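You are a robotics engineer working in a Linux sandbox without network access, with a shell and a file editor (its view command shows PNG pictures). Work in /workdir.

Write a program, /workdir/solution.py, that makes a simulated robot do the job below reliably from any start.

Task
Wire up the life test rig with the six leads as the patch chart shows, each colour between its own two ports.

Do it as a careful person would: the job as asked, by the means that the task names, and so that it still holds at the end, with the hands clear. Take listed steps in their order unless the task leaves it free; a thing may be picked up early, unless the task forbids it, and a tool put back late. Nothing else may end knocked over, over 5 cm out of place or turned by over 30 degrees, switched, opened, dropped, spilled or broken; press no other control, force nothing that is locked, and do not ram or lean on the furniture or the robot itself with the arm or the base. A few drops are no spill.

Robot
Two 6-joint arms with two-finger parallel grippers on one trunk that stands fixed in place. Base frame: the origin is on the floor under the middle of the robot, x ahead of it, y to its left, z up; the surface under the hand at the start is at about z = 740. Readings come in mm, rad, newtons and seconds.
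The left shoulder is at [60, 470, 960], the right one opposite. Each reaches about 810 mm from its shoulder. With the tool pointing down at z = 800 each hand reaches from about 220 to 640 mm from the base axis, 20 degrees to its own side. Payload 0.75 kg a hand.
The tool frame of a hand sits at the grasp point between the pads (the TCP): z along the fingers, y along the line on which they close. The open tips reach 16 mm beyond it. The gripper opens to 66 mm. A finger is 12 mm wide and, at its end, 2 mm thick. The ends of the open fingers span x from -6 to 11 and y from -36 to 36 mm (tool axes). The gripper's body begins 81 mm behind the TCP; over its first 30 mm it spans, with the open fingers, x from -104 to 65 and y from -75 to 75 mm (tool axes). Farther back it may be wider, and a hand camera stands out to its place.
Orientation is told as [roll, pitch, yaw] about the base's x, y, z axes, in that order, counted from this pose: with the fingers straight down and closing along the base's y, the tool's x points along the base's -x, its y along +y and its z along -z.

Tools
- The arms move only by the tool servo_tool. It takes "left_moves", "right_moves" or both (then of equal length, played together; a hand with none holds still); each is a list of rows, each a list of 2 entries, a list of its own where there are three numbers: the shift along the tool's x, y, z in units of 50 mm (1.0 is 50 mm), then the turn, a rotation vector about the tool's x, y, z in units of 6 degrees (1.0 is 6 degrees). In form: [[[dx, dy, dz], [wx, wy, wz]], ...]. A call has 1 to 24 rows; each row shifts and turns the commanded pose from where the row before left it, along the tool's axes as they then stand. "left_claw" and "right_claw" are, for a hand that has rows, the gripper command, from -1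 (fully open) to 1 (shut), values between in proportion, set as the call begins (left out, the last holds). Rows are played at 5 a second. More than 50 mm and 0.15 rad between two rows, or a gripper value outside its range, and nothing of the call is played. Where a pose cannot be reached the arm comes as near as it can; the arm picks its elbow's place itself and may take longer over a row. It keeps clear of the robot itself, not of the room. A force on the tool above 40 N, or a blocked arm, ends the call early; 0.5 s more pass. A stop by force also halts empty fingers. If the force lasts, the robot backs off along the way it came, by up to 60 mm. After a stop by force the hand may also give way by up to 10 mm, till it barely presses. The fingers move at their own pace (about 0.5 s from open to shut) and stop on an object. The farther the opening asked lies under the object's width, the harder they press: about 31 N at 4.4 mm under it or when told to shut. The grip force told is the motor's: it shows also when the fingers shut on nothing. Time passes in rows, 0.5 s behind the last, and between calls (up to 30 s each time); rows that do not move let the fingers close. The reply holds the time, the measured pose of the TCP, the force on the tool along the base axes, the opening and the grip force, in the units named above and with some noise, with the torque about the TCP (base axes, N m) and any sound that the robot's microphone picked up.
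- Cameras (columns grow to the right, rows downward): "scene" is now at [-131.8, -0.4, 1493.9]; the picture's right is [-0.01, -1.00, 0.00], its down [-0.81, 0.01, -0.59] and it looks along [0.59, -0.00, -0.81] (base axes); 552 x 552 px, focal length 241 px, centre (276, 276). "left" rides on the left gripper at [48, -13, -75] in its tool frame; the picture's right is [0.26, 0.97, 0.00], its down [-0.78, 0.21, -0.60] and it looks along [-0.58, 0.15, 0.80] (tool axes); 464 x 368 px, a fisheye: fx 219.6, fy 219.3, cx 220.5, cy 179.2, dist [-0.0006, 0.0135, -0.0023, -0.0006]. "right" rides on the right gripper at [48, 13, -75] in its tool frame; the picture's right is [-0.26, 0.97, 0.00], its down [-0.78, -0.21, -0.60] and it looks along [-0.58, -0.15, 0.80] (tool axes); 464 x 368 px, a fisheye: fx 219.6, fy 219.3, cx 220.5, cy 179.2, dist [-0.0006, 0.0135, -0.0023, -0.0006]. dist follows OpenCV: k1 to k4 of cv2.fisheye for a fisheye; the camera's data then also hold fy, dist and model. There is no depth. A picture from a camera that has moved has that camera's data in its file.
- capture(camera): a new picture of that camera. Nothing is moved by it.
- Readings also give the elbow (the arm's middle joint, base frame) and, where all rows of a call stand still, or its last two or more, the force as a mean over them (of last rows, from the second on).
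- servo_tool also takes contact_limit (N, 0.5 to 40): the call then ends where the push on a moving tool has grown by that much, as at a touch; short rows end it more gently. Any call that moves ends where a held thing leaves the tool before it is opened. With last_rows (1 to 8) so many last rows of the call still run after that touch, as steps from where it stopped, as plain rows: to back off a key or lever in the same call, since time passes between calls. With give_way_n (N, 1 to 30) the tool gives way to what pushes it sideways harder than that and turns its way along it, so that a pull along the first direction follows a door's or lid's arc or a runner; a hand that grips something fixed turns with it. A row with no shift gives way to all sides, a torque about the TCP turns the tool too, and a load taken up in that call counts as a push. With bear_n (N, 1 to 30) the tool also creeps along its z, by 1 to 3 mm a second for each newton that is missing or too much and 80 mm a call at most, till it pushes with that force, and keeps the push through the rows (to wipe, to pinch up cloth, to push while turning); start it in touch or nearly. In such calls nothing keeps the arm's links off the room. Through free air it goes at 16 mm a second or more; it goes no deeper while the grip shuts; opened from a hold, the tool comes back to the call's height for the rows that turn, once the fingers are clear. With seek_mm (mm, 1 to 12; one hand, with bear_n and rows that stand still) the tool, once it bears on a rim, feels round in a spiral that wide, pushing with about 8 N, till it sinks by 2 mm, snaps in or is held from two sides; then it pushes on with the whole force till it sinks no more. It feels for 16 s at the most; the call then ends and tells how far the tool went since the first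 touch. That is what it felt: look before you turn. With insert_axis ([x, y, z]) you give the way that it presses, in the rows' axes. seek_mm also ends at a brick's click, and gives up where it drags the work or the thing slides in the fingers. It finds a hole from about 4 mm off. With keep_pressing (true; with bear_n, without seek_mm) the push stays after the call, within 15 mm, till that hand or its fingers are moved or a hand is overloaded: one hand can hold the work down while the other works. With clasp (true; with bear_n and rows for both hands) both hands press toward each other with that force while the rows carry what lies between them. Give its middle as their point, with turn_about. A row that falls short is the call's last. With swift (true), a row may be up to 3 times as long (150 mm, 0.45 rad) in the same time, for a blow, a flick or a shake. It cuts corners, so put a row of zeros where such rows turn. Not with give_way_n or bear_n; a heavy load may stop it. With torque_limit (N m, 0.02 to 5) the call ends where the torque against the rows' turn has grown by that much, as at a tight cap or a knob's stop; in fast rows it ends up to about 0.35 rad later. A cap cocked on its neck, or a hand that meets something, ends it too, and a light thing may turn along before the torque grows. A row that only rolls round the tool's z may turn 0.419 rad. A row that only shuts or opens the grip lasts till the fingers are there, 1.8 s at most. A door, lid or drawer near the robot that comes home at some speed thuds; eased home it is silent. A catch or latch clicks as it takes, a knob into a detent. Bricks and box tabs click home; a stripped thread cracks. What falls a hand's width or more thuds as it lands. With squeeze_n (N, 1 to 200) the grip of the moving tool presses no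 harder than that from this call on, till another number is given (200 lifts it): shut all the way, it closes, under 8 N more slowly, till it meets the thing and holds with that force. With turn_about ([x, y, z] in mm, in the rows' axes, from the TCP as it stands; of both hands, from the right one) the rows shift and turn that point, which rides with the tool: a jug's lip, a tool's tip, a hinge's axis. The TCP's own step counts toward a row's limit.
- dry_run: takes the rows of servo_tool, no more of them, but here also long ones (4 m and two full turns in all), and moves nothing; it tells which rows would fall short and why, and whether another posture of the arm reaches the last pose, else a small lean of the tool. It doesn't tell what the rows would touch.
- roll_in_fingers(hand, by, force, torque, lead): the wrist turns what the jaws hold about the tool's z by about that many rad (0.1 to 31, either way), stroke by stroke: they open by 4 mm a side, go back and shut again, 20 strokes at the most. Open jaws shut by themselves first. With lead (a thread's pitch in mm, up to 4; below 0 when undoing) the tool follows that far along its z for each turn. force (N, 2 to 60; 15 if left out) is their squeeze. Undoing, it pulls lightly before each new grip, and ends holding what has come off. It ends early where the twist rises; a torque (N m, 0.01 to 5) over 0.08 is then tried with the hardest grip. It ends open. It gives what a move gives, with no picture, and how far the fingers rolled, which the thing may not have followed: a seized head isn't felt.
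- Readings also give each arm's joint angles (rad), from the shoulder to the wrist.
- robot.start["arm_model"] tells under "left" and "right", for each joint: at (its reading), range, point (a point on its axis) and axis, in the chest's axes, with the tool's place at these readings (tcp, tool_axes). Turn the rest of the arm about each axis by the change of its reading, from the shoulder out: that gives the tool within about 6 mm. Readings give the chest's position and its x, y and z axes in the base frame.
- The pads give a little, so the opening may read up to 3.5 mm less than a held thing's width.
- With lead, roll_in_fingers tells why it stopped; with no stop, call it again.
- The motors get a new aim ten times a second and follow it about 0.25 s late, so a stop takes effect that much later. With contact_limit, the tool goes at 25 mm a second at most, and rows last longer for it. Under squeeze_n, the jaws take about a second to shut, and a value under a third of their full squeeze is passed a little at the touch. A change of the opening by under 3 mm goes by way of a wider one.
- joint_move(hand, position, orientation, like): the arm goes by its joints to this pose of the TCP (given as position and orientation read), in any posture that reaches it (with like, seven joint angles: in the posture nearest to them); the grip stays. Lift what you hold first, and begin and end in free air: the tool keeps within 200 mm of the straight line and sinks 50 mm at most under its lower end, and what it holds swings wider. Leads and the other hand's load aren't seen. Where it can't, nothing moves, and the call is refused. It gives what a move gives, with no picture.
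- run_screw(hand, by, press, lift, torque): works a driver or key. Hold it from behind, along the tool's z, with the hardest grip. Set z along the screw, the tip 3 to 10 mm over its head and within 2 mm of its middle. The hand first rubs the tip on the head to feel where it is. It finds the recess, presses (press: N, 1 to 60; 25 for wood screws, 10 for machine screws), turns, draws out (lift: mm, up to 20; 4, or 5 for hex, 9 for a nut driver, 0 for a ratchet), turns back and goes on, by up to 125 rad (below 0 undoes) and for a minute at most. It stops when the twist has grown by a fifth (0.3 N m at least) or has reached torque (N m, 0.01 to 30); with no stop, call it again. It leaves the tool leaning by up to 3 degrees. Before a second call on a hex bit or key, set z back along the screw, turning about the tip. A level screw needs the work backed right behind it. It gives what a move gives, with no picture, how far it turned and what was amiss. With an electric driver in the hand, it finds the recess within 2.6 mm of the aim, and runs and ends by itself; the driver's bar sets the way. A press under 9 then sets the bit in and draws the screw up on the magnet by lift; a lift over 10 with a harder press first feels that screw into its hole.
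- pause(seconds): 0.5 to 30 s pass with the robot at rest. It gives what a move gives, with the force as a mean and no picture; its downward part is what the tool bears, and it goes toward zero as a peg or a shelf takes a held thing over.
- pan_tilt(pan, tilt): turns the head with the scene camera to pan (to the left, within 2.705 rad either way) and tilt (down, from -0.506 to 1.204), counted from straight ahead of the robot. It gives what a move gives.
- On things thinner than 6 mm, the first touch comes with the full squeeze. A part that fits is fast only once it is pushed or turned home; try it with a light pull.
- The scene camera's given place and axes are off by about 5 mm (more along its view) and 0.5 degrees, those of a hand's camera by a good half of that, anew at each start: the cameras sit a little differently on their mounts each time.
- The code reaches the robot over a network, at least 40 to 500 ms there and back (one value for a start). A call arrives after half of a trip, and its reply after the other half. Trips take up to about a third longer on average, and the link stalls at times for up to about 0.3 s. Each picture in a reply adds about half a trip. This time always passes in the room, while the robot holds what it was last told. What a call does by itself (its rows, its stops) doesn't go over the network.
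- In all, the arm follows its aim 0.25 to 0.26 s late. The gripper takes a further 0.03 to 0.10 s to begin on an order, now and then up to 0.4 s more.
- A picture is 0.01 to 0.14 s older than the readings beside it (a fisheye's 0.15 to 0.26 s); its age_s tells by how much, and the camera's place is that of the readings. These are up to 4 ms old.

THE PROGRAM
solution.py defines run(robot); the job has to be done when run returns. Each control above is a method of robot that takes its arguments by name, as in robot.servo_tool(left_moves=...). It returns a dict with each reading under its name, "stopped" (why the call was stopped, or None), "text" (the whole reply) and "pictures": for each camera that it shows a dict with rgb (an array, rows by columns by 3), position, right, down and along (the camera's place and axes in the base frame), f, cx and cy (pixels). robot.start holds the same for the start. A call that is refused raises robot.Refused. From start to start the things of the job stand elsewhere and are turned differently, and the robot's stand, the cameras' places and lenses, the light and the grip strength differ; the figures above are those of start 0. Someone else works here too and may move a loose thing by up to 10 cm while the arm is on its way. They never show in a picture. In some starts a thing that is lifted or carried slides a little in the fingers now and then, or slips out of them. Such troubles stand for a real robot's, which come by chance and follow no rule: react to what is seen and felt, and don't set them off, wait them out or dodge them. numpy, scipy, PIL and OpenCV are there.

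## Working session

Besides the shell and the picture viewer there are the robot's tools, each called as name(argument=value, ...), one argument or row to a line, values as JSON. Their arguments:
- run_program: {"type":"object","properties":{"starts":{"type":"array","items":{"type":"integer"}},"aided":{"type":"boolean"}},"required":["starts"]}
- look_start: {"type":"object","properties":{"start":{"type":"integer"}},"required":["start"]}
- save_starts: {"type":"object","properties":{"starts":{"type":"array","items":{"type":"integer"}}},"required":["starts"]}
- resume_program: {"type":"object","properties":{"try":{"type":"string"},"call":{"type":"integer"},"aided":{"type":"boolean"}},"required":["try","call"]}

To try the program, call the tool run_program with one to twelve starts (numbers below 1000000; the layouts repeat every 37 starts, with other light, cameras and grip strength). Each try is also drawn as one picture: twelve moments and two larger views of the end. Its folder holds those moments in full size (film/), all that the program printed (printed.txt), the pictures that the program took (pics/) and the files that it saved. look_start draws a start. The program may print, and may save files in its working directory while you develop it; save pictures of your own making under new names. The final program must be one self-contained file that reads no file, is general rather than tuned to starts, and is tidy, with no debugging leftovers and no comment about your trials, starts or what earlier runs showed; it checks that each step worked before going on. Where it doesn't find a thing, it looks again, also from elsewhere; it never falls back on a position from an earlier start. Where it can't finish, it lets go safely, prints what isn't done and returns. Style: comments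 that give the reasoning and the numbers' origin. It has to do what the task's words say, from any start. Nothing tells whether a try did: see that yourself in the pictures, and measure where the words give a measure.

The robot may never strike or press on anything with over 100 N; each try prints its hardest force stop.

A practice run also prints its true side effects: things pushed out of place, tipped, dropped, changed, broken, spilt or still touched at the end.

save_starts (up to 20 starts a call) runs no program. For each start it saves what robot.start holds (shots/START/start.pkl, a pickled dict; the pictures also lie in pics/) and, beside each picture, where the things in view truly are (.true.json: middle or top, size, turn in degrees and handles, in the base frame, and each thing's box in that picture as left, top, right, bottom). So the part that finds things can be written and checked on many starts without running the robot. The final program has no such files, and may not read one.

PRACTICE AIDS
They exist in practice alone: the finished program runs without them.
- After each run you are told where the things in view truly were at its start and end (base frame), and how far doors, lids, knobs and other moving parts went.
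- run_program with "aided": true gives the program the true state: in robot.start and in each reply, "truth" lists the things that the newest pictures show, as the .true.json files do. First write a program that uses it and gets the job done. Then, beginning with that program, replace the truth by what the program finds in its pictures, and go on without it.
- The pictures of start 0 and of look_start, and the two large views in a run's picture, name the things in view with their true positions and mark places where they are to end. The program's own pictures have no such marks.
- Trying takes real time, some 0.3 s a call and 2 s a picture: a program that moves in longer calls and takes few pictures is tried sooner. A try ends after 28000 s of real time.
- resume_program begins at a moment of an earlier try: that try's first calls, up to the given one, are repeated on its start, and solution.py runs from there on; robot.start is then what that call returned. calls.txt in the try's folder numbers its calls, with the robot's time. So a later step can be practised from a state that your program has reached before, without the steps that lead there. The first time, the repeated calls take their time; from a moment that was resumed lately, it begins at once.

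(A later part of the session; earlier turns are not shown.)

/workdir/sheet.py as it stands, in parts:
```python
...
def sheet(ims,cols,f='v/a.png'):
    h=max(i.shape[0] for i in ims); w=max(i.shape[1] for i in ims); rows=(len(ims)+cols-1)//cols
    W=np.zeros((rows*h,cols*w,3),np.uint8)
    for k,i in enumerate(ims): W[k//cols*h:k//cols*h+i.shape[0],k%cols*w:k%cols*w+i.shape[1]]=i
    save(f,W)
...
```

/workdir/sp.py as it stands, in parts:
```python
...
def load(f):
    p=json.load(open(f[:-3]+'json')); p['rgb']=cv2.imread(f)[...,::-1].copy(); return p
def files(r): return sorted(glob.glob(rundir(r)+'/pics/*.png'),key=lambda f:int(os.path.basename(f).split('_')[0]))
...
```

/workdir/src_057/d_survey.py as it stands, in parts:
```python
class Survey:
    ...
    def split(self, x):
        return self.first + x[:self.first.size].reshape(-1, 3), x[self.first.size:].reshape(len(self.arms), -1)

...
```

View /workdir/v/a.png

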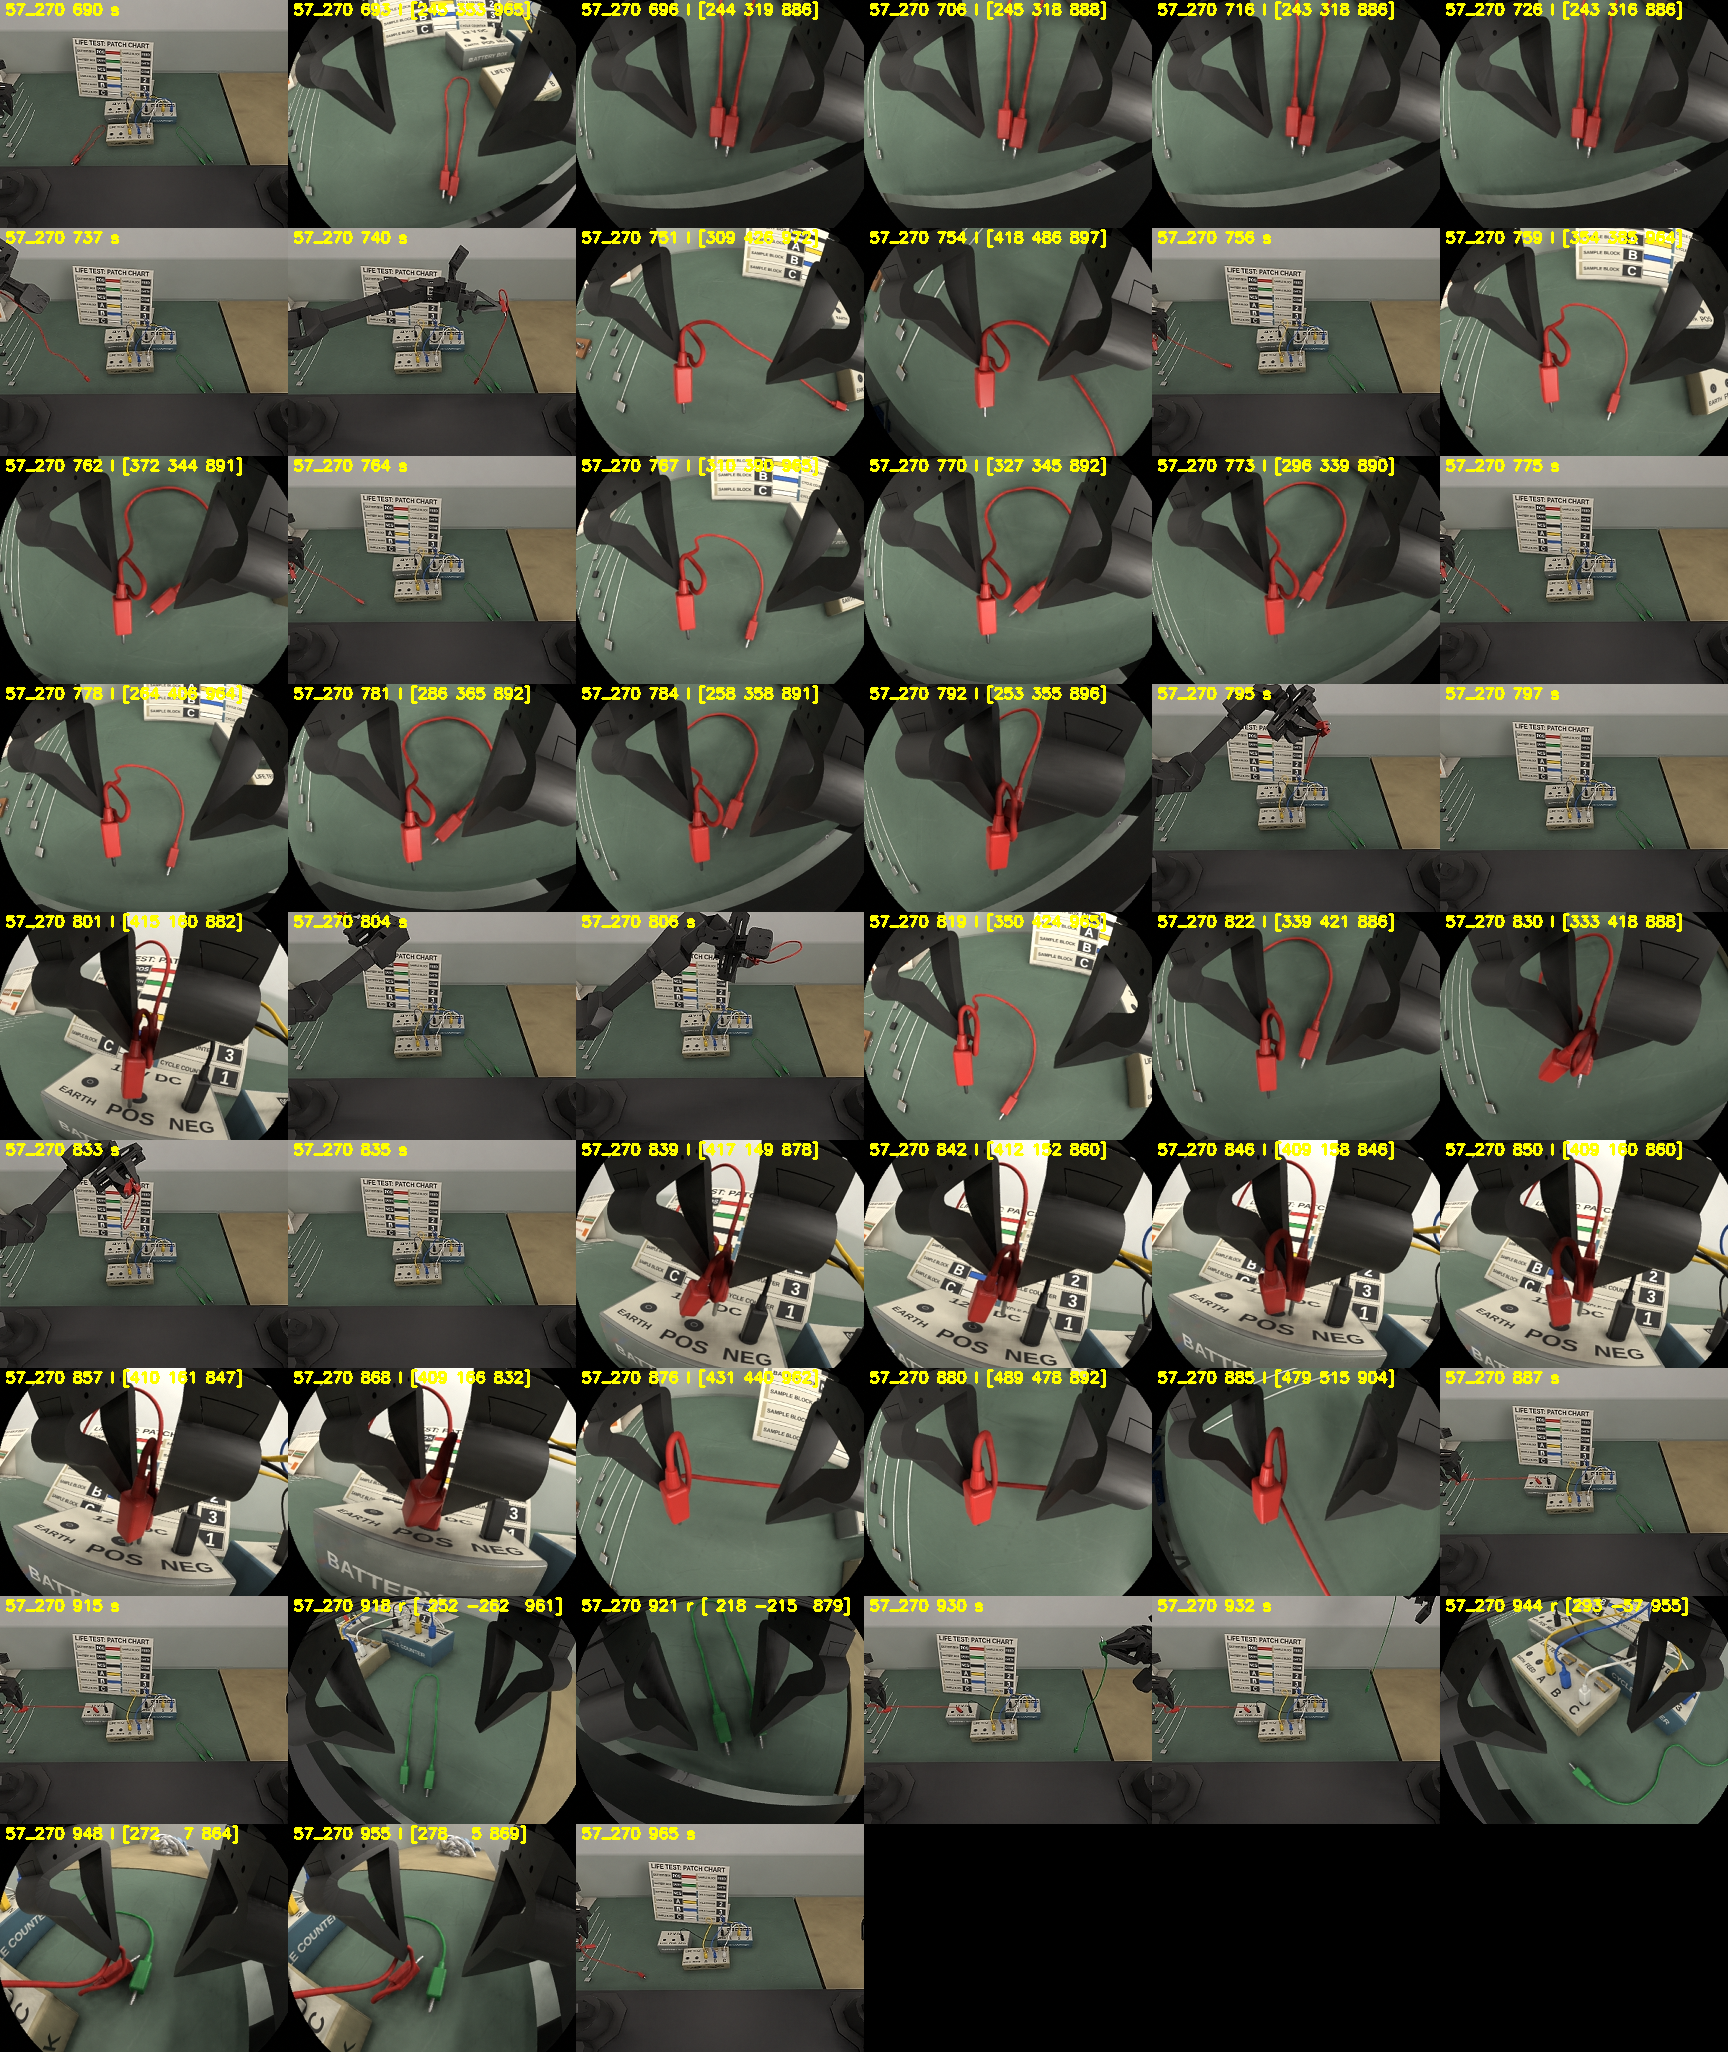

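```bash
cd /workdir && cat > t1.py <<'E'
from sp import *
F={int(os.path.basename(f).split('_')[0]):f for f in files('57_270')}
ims=[]
for n in (751,819,876,948):
    im=load(F[n])['rgb'][::-1,::-1][110:320,100:310].astype(np.float32)
    ims.append(cv2.resize((255*(im/255)**0.6).astype(np.uint8),(480,480),interpolation=cv2.INTER_CUBIC))
from lib0 import project
for n,(x,y) in ((737,(40,190)),(740,(385,190))):
    im=load(F[n])['rgb']; im=im[max(y-70,0):y+70,max(x-70,0):x+70].astype(np.float32)
    ims.append(cv2.resize((255*(im/255)**0.7).astype(np.uint8),(480,480),interpolation=cv2.INTER_CUBIC))
sheet(ims,3)
E
python t1.py; sed -n 690,730p runs/057_start270/calls.txt | tr '\n' ';'; cat ed.py; cat fake.py | head -60
```

```text
690 997.6 s servo_tool;691 998.8 s servo_tool;692 998.9 s capture;693 1004.7 s servo_tool;694 1006.3 s servo_tool;695 1007.3 s servo_tool;696 1008.3 s servo_tool;697 1009.5 s servo_tool;698 1010.8 s servo_tool;699 1011.9 s servo_tool;700 1013.3 s servo_tool;701 1016.7 s servo_tool;702 1017.5 s servo_tool;703 1017.6 s capture;704 1020.2 s servo_tool;705 1021.0 s servo_tool;706 1021.1 s capture;707 1024.5 s servo_tool;708 1024.6 s capture;709 1027.2 s servo_tool;710 1028.0 s servo_tool;711 1028.2 s capture;712 1030.2 s servo_tool;713 1031.0 s servo_tool;714 1031.2 s capture;715 1034.6 s servo_tool;716 1034.7 s capture;717 1037.1 s servo_tool;718 1037.9 s servo_tool;719 1038.0 s capture;720 1040.2 s servo_tool;721 1041.0 s servo_tool;722 1041.1 s capture;723 1042.7 s servo_tool;724 1043.5 s servo_tool;725 1043.6 s capture;726 1047.2 s servo_tool;727 1047.3 s capture;728 1049.7 s servo_tool;729 1050.5 s servo_tool;730 1050.6 s capture;def sub(f,a,b,n=1):
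    s=open(f).read(); assert s.count(a)>=1,(f,a); assert n!=1 or s.count(a)==1,(f,a,s.count(a)); open(f,'w').write(s.replace(a,b))
A,B,C,E,G,H,I,J,K=['src/'+n+'.py' for n in 'a_geom b_arm c_box e_plug g_hand h_held i_cell j_insert k_job'.split()]
# kinematic stand-in for smoke tests of the planning code (no pictures of its own)
import pickle
from dev import *
import dev
class Fake:
    class Refused(Exception): pass
    def __init__(s,start=1):
        s.start=pickle.load(open(f'/workdir/shots/{start}/start.pkl','rb')); s.r=dict(s.start); s.r['text']=''; s.r['stopped']=None
        s.sh={h:np.add(s.r['chest position'],s.r['arm_model'][h]['point'][1]) for h in('left','right')}; s.pose={}; s.rowsn=0; s.swifts=0
    def put(s,h,p,R):
        sign=1 if h=='right' else -1
        q=posture(p-s.sh[h],R); s.pose[h]=(p,R)
        if np.isnan(q).any(): print('fake: unreachable'); return
        yaw,pitch,roll=Rotation.from_matrix(R@tool_axes(0)).as_euler('ZYX')
        s.r=dict(s.r); s.r[h+'_position']=list(p); s.r[h+'_orientation']=[roll,pitch,yaw]; s.r[h+'_joint angles']=[sign*q[0],q[1],0,q[2],sign*q[3],q[4],sign*q[5]]
    def joint_move(s,hand,position,orientation,like=None):
        s.put(hand,np.array(position),tool_axes(orientation[2],orientation[1],orientation[0])); return s.r
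    def servo_tool(s,**k):
        for h in('left','right'):
            if h+'_moves' in k:
                p,R=s.pose[h]
                assert 1<=len(k[h+'_moves'])<=24
                for a,b in k[h+'_moves']:
                    f=3 if k.get('swift') else 1; assert norm(a)<=f and norm(b)*rad(6)<=0.15*f,(a,b)
                    s.swifts+=f==3
                    p=p+R@np.array(a)*50; R=R@rot_of(np.array(b)*rad(6)); s.rowsn+=1
                s.put(h,p,R)
                if h+'_claw' in k: s.r[h+'_opening']=max(33*(1-k[h+'_claw']),12)
        s.r['clock']=s.rowsn/5
        return s.r
def cell_from(state,start=1):
    link=Link(Fake(start)); cell=Cell(link,mk())
    for a in cell.arms: a.jump(cell.park_pose(a))
    restore(cell,state)
    for a in cell.arms: a.jump(cell.park_pose(a)); cell.parked.add(a)
    return cell
```

View /workdir/v/a.png

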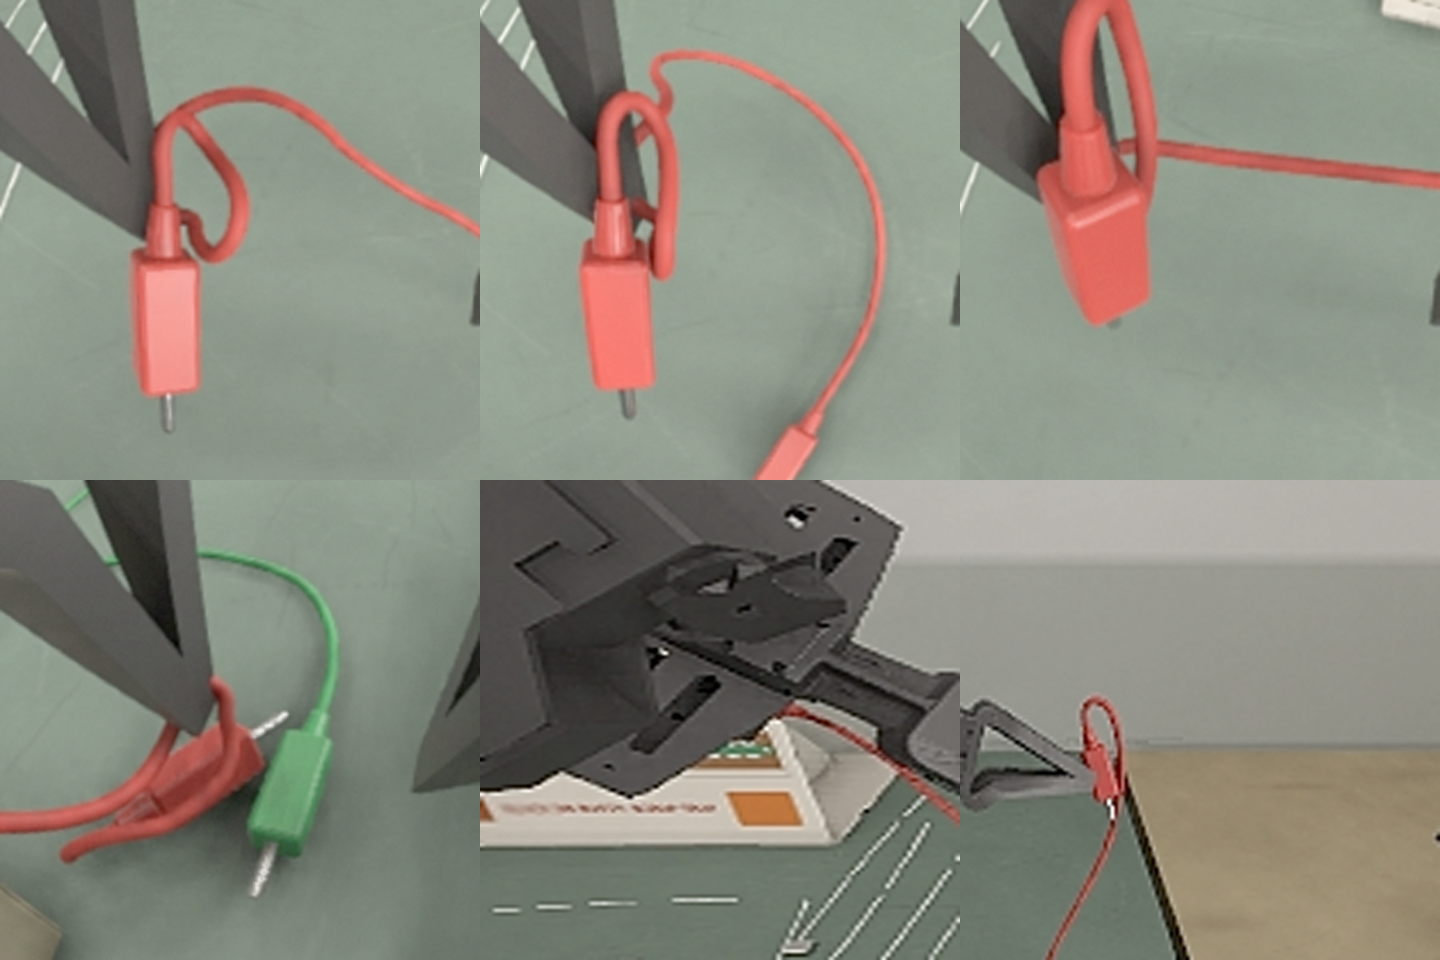

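```bash
cd /workdir; for d in runs/054_* runs/056_*; do echo -n "$(basename $d): "; grep -a "TROUBLE" $d/log.txt | cut -c9-40 | tr '\n' '|'; echo; done; grep -a -c "draw" runs/05[0-6]_*/log.txt | grep -v ":0"; cat t_all.py; cat t_smoke54.py; python sp.py 0.8 4 57_263 h 485:546
```

```text
054_start223: the plug is gone|
054_start224: 
054_start227: 
054_start232: 
054_start234: the plug is gone|the plug is gone|
054_start236: the plug lies otherwise than it |the plug is gone|stopped in row 17 (right hand): |laying stopped in row 9 (right h|
054_start239: no plug to be had|the plug is gone|the plug lies otherwise than it |
054_start241: 
054_start245: the plug sits askew in the finge|
054_start249: stopped in row 4 (right hand): t|
054_start251: 
054_start252: the plug sits askew in the finge|
056_start259: 
056_start266: 
056_start267: 
056_start272: 
056_start273: 
056_start280: the plug has pivoted in the fing|
056_start281: 
056_start286: 
056_start289: the plug is gone|the plug has pivoted in the fing|the plug sits askew in the finge|the plug sits askew in the finge|the plug has pivoted in the fing|the plug does not go in|
056_start292: 
056_start294: the plug sits askew in the finge|the plug has pivoted in the fing|
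056_start326: the fingers closed to 9.4 mm, no|the plug sits askew in the finge|the fingers closed to 9.4 mm, no|the plug sits askew in the finge|
runs/054_start245/log.txt:2
runs/056_start267/log.txt:3
runs/056_start273/log.txt:4
runs/056_start280/log.txt:11
runs/056_start286/log.txt:2
runs/056_start294/log.txt:3
from fake import *
from sh import pics,dec
import time,sys,dev,json,re
class LL:
    def say(s,*a):
        if a[0]=='staging': s.c.append(a[1])
    def keep(s): pass
dev.L=L=LL()
for lay in map(int,sys.argv[1:]):
    d=[d for d in sorted(glob.glob('runs/*_start*')) if int(d.split('start')[1])%37==lay and int(d[5:8]) in(28,32,35,43,44,54) and glob.glob(d+'/pics*.pkl')][-1]
    cell=cell_from(sorted(glob.glob(d+'/state*.pkl'),key=lambda f:int(f.split('state')[-1][:-4]))[0],lay); job=Job(cell)
    P=[p for p in pics(d) if p['cam']=='scene' and p['tag']=='']; v=View(dec(P[1])).moved(cell.head_shift)
    cell.link.capture=lambda c:v.picture
    job.ground=job.whole(v); T=json.load(open(f'shots/{lay}/pics/000_scene.true.json'))['things']
    for col in job.order():
        out=f'{lay} {col}'; tr=[np.array(t['centre']) for t in T if t['name']==col+' plug']; bad=False
        pl=[p for p in job.ground.plugs(col) if any(norm(p.place-c)<20 for c in tr)][:2] or job.ground.plugs(col)[:1]; job.tried=[]
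        try:
          for step in range(8):
            if not job.sockets(col,False): break
            (socket,taker),*later=job.course(col); L.c=[]
            plan=job.plan(pl,job.ground,taker)
            if not plan: out+=f' NONE {len(pl)}'; bad=True; break
            plug,grasp,laid,bt=plan; bad|=bool(bt) or step>4
            cell.travel(grasp.arm,grasp.joints(plug,HOVER),opening=JAWS); job.touch_down(grasp,plug); grasp.arm.play([grasp.arm.aim],opening=0); cell.held=grasp
            grip=grasp.grip(plug,*grasp.arm.pose())
            if laid:
                c=fmt(laid.twin[:2])+' TWIN'*bt if laid.twin is not None else ''; bad|=min(L.c)>1200
                job.lay(laid); pl=[Plug(col,laid.twin,bearing(laid.twin-laid.place)) if bt else laid]; out+=f' | {grasp.arm.side[0]} lay {fmt(laid.place[:2])} {laid.angle:.1f} {c} c{min(L.c):.0f}'; continue
            ins=Insertion(cell,taker,socket,grip); ins.sight=lambda:None; ins.measure=lambda *a:None; ins.standing=lambda:0
            if later:
                place,landing=job.landing_for_port(col,taker,plug.place,socket,later[0][1]); via=job.paying_out(col,plug.place,landing,socket.place,ins.posture)
                pl=[Plug(col,place,bearing(landing-socket.place),1)]
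            else: via=job.overhead(job.sockets(col,True)[0],socket.place)
            ins.approach(via); ins.release(); out+=f' | {taker.side[0]} {socket.box.name[0]}{socket.name}'
        except Trouble as e: out+=f' TROUBLE {e}'; job.let_go(col); bad=True
        job.ground.evidence[col]*=0
        if bad: print(out,flush=True)
print('done')
from fake import *
from sh import pics,dec,sheet
import time,sys,dev
class LL:
    def say(s,*a):
        if V or a[0]=='hang' and H: print('   ',*map(fmt,a))
    def keep(s): pass
V='v' in sys.argv; H='h' in sys.argv
dev.L=LL(); ims=[]
COL=dict(red=(255,0,0),green=(0,255,0),blue=(60,120,255),yellow=(255,255,0),white=(255,255,255),black=(0,0,0))
for s in map(int,sys.argv[1].split(',')):
    cell=cell_from(sorted(glob.glob(f'runs/054_start{s}/state*.pkl'),key=lambda f:int(f.split('state')[-1][:-4]))[0],s%37); job=Job(cell)
    P=[p for p in pics(f'54_{s}') if p['cam']=='scene']; v=View(dec(P[1])).moved(cell.head_shift)
    cell.link.capture=lambda c:v.picture
    if 's' in sys.argv: job.burdened=lambda *a,n=itertools.count(): next(n)%2==0
    job.ground=Ground(v,(450,30),(260,600),cell.bench.solids); done=[]
    g=level_grid((450,30),(270,620),TABLE+5,1.8); im=np.ascontiguousarray(cv2.remap(v.rgb,v.pixels(g).astype(np.float32),None,cv2.INTER_CUBIC))
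    px=lambda p:(int((650-p[1])/1.8),int((720-p[0])/1.8))
    def arrow(p,a,c,t=2): cv2.arrowedLine(im,px(p-20*heading(a)),px(p+25*heading(a)),COL[c],t)
    for col in job.order():
        t=time.process_time(); c0=cell.link.readings['clock']; out=f'{s} {col}'
        pl=job.ground.plugs(col)[:2]; job.tried=[]
        try:
          for step in range(8):
            if not job.sockets(col,False): break
            (socket,taker),*later=job.course(col)
            plan=job.plan(pl,job.ground,taker)
            if not plan: out+=' NONE'; break
            plug,grasp,laid,bt=plan
            cell.travel(grasp.arm,grasp.joints(plug,HOVER),opening=JAWS); job.touch_down(grasp,plug); grasp.arm.play([grasp.arm.aim],opening=0); cell.held=grasp
            grip=grasp.grip(plug,*grasp.arm.pose())
            if laid:
                c=''
                if not job.sockets(col,True):
                    e=[laid.twin]; c=fmt(laid.twin[:2])+" TWIN"*bt
                    cv2.polylines(im,[np.array([px(e[0]),px(laid.shifted(-STRAIGHT,0).place),px(laid.place)])],False,COL[col],1); cv2.circle(im,px(e[0]),4,COL[col],1)
                job.lay(laid); pl=[Plug(col,laid.twin,bearing(laid.twin-laid.place)) if bt else laid]; out+=f' | {grasp.arm.side[0]} t{grasp.turn:.0f} {grasp.tilt:.1f} lay {fmt(laid.place[:2])} {laid.angle:.1f} {c}'; arrow(laid.place,laid.angle,col,1); continue
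            ins=Insertion(cell,taker,socket,grip); ins.sight=lambda:None; ins.measure=lambda *a:None; ins.standing=lambda:0
            if later:
                place,landing=job.landing_for_port(col,taker,plug.place,socket,later[0][1]); via=job.paying_out(col,plug.place,landing,socket.place,ins.posture)
                pl=[Plug(col,place,bearing(landing-socket.place),1)]; arrow(place,pl[0].angle,col); out+=f' land d{norm((place-socket.place)[:2]):.0f}'
            else: via=job.overhead(job.sockets(col,True)[0],socket.place)
            miss=sum(taker.passing(taker.q,p) is None for p in via)
            ins.approach(via); ins.release(); out+=f' | {taker.side[0]} {socket.box.name[0]}{socket.name} b{len(ins.beside())}'+(f' miss{miss}' if miss else '')
        except Trouble as e: out+=f' TROUBLE {e}'; job.let_go(col)
        job.ground.evidence[col]*=0
        print(out,'cpu %.1f sim %.0f'%(time.process_time()-t,cell.link.readings['clock']-c0),flush=True)
    ims.append(im)
sheet(ims,2)
print('swift rows',cell.link.robot.swifts)
12
```

View /workdir/v/a.png

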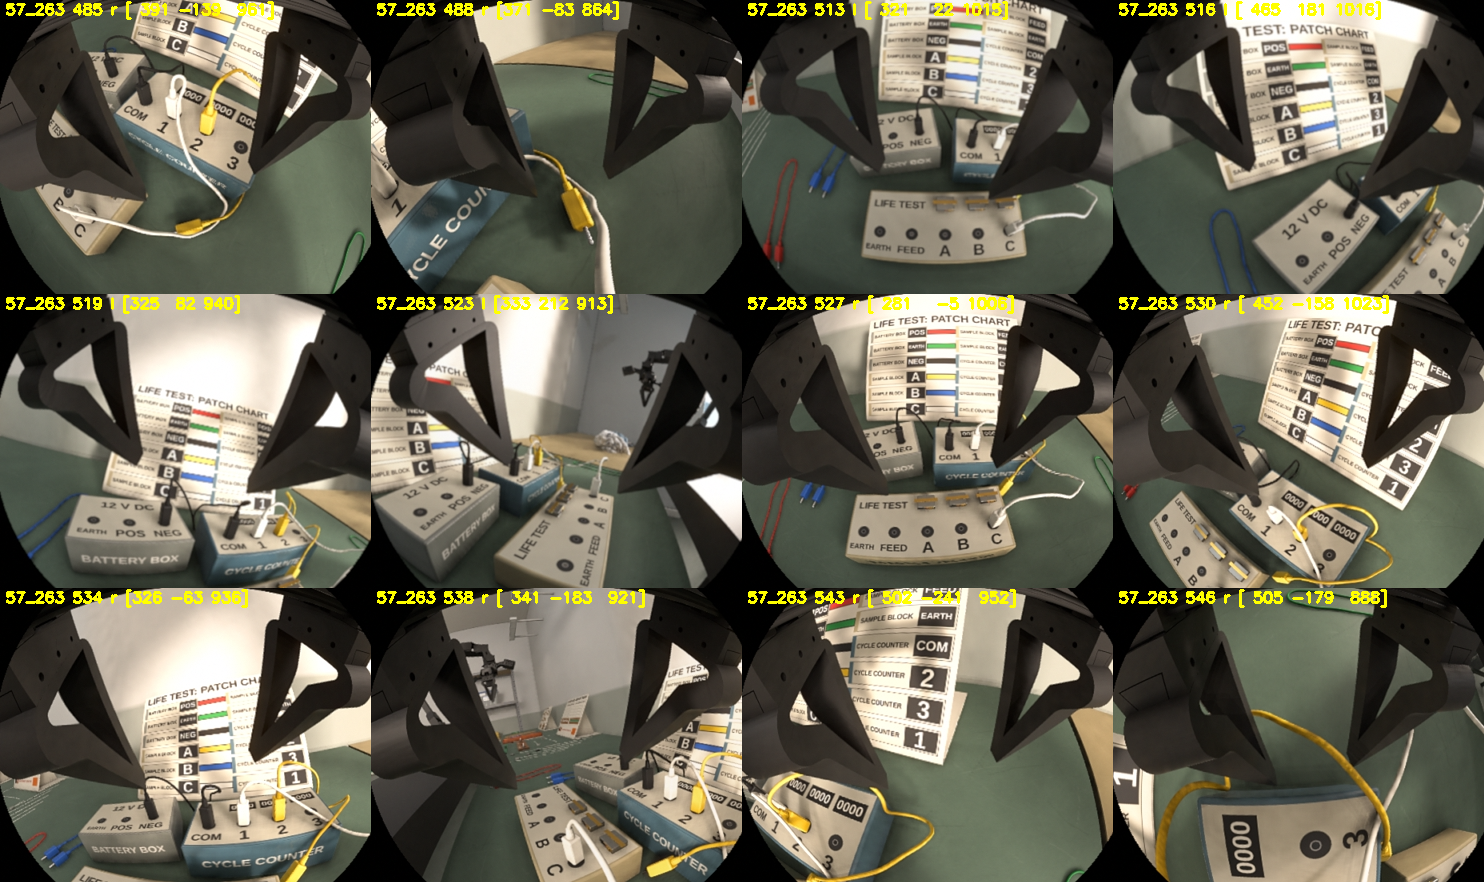

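```bash
cd /workdir && grep -n "DEV\|note(\|tag(" src/j_insert.py src/k_job.py src/i_cell.py src/g_hand.py | cut -c1-190; sed -n '/def loosen/,/def peck/p;/def run/,$p' src/j_insert.py; grep -a -h -B1 "draw" runs/056_start2{67,73,86,94}/log.txt | cut -c1-150 | grep -v "^--"
```

```text
src/j_insert.py:96:        tag(self.socket.colour, self.grip)
src/j_insert.py:106:            note("  few marks", len(found))
src/j_insert.py:109:            note("  unseen", goal)
src/j_insert.py:115:    def measure(self, *freedom):  # DEV
src/j_insert.py:116:        contrast = self.grip.measure(*freedom)  # DEV
src/j_insert.py:117:        note("sight goal", self.goal - self.socket.place, "tip", self.grip.tip, self.grip.lean - LEAN, contrast, "off", self.off(self.tip()))  # DEV
src/j_insert.py:119:    def off(self, p):  # DEV
src/j_insert.py:120:        return (p - self.goal) @ rot_z(bearing(self.arm.pose()[1][:, 2]))  # DEV
src/j_insert.py:125:            note("  straighten")
src/j_insert.py:140:        note("CABLE" if np.sum(uneven > 0.12) > plain.sum() / 20 else "cable", np.percentile(uneven, 95))
src/j_insert.py:163:        note("  lap", radius, self.off(self.tip()))
src/j_insert.py:177:            note("FEEL", farther)
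src/j_insert.py:201:            note("  miss", self.off(miss + self.goal)[:2], -self.depth())
src/j_insert.py:228:            note("  entry", self.off(self.tip()), lead * 1000)
src/j_insert.py:254:            note("  push", force, self.off(self.tip()), stopped or "")
src/j_insert.py:272:        note("  eased", self.off(self.tip()))
src/j_insert.py:283:                note("  pull", self.off(self.tip()))
src/j_insert.py:292:        note("standing", PIN - self.depth())
src/j_insert.py:315:                note("  draw", force, self.off(self.tip()))
src/j_insert.py:335:        note("PECK", depth, self.snapped(), self.depth(), "seen", entry @ guess.axes, guess.best() @ guess.axes, 0)
src/j_insert.py:378:            note("HOOKED")
src/k_job.py:97:                tag("inspect")
src/k_job.py:100:                note("inspect", arm.side, place, [(p.place[:2], p.angle, p.score) for p in plugs])
src/k_job.py:112:        note("scene", colour, [(p.place[:2], p.angle, p.score) for p in plugs[:5]])
src/k_job.py:193:        note("staging", best[0])
src/k_job.py:272:        note("touch", miss @ rot_z(plug.angle))
src/k_job.py:299:            tag("hover")
src/k_job.py:302:            note("hover", [(((p.place - plug.place) @ rot_z(plug.angle))[:2], wrap(p.angle - plug.angle), p.score) for p in seen])
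src/k_job.py:314:            note("gaps", gaps, earlier, crowded)
src/k_job.py:352:        tag("grip", grip)
src/k_job.py:353:        first = grip.tip.copy()  # DEV
src/k_job.py:357:        note("grip", first, grip.tip, grip.lean - LEAN, width)
src/k_job.py:380:        note("hang", q[best], "tail", tail[best], "twist", twist[best], astray[best])
src/k_job.py:382:        tag("hang")
src/k_job.py:393:        note("RIDER" if area > 400 else "rider", area)
src/k_job.py:409:        tag("shaken")
src/k_job.py:460:            note("land at", laid.twin)
src/k_job.py:470:        tag("laid")  # DEV
src/k_job.py:471:        self.cell.link.capture("scene")  # DEV
src/k_job.py:479:        note("lay", laid.place[:2], laid.angle)
src/k_job.py:490:                    note("TROUBLE laying", trouble)
src/k_job.py:508:        note("plan", str(socket), grasp.arm.side, plug.place[:2], plug.angle, grasp.tilt, grasp.skew, laid and (laid.place[:2], laid.angle, taker.side))
src/k_job.py:516:        note("insert", insertion.posture)
src/k_job.py:519:            note("land at", landing, place)
src/k_job.py:533:            note("==", colour)
src/k_job.py:537:                note("TROUBLE", trouble)
src/i_cell.py:63:                note("adrift")
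src/i_cell.py:81:            note("travel stopped", stopped)
src/i_cell.py:121:                note("wide", box.name, score, better, place - box.pose)
src/i_cell.py:126:                note("MOVED", box.name, score, pose - box.pose)
src/i_cell.py:148:                    tag("survey")
src/i_cell.py:150:                    note("survey", located and len(located[1]))
src/i_cell.py:162:        note("boxes", [box.pose for box in bench.boxes], "shift", self.head_shift[:2], [arm.error for arm in self.arms])
src/i_cell.py:181:                note(box.name, score, box.pose)
src/i_cell.py:190:                note("chart", score, chart, bar_lead, port_lead, port_rows)
src/i_cell.py:199:        note("front", self.front)
src/g_hand.py:81:                note("AUDIT", str(socket), correlation)
    def loosen(self):
        """Work the plug out with a circling hand; pulled straight, it would wedge and lift its box. If it holds,
        or has come to sit on a cable four times over, push it in as far as it goes and give False."""
        arm, upright = self.arm, self.grip.upright
        for force, sway in ((9, 5), (12, 5), (15, 7), (18, 7)):
            if self.depth() > 3 and self.socket.snags < 4:
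                way = [arm.bring(arm.q, self.grip.tip, self.tip() + sway * heading(turn), upright, arm.pose()[1] @ upright, np.ones(6))
                       for turn in np.arange(1, 16) * np.pi / 4]
                lead = arm.rest() - arm.q - STANDING * SHOULDER
                self.play([arm.pushing(q, self.grip.tip, force * UP) + lead for q in way + [arm.q] * 2])
                note("  draw", force, self.off(self.tip()))
        if self.depth() < 3:
            arm.move(self.swung(arm.q, ABOVE))
            return True
        self.ease()
        self.push(0.0, 14)
        print(f"the {self.socket} does not go quite home")
        return False

    def peck(self, guess):
    def run(self):
        """Plug in and let go. What a touch on the panel has told of the pin is trusted for three tries."""
        guess, trust = PinGuess(self.ray()), 0
        for _ in range(10):
            depth = -np.inf
            # A cable that is still seen at the port after a lap most likely hangs in the air.
            if trust or self.feel() and (self.socket.snags or not self.fouled):
                depth, trust = self.peck(guess), (trust or 3) - 1
            # A plug that leans jams within 8.5 mm; a cable stops it above the panel or deeper.
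            snagged = self.snapped() or not -2 < depth < 8.5
            if not snagged and depth < 3:
                continue
            if (self.snapped() or not self.pull()) and (self.home() or not self.loosen()):
                return self.release()
            if depth > PIN + 4:
                break
            if self.arm.adrift:
                self.approach()
            trust, self.seated = 0, self.cell.link.seated
            self.sight()
            self.measure((5, 1), 0.3, 29)
            if snagged:
                self.lap()
            self.straighten()
        self.arm.move(self.swung(self.arm.q, ABOVE))
        raise Trouble("the plug does not go in")

    def release(self):
        """Let go of the seated plug. The fingers leave along themselves, so that they slide out from under the cable."""
        arm = self.arm
        self.socket.filled, self.cell.held = True, None
        arm.play([arm.rest()] * 2)
        arm.play([arm.aim], opening=22)
        tcp, axes = arm.pose()
        arm.move(arm.bring(arm.q, np.zeros(3), tcp - 40 * axes[:, 2] + 15 * UP), step=15)
        # A cable may have come to lie over the camera, and would drag a box along if the hand left sideways.
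        # Pulled straight up, beyond its reach, it slips off or comes unplugged, which the next survey finds.
        if arm.move(self.swung(arm.q, 200)):
            note("HOOKED")
            self.cell.jolted = True
    #620 [853.1] l n=17 (516 190 828) F (-7.0 4.0 -7.0) op 12.10  
  draw 9 (-0.69 -0.87 -10.2)
    #621 [857.1] l n=17 (517 190 830) F (-7.0 3.0 -10.0) op 12.20  
  draw 12 (0.44 -0.93 -7.9)
    #622 [861.1] l n=17 (527 180 857) F (8.0 -8.0 -5.0) op 12.20  [heard: pop]
  draw 15 (11.6 -13.0 19.0)
    #188 [287.2] l n=17 (560 -19.1 828) F (-4.0 4.0 0.00) op 11.80 STOP stopped in row 4 (left hand): the force on the tool passed its limit at 40 N (
  draw 9 (0.23 0.97 -12.3)
    #189 [288.8] l n=18 (560 -19.3 828) F (-2.00 2.00 -1.00) op 11.80 STOP stopped in row 5 (left hand): the force on the tool passed its limit at 40 
  draw 12 (0.60 0.68 -11.5)
    #190 [290.2] l n=18 (560 -19.2 828) F (-4.0 4.0 2.00) op 11.80 STOP stopped in row 5 (left hand): the force on the tool passed its limit at 40 N (
  draw 15 (0.73 0.68 -11.4)
    #191 [291.9] l n=19 (559 -19.1 829) F (-2.00 4.0 -1.00) op 11.80 STOP stopped in row 5 (left hand): the force on the tool passed its limit at 40 N
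  draw 18 (0.26 0.65 -10.9)
    #422 [600.0] r n=17 (407 90 810) F (-2.00 -2.00 -11.0) op 12.00  
  draw 9 (0.42 -0.08 -9.9)
    #423 [604.1] r n=17 (411 96 837) F (-2.00 -6.0 -2.00) op 12.10  [heard: pop]
  draw 12 (7.6 4.1 18.0)
    #519 [971.5] r n=17 (566 -74 848) F (-0.00 -2.00 -5.0) op 11.70  [heard: pop]
  draw 9 (5.5 -1.85 11.6)
    #687 [1295.7] r n=17 (550 -119 824) F (2.00 1.00 -12.0) op 11.90  
  draw 9 (-5.4 -0.43 -10.2)
    #688 [1300.0] r n=17 (553 -117 846) F (-3.0 -4.0 -5.0) op 11.90  [heard: pop]
  draw 12 (-1.67 2.17 12.3)
```

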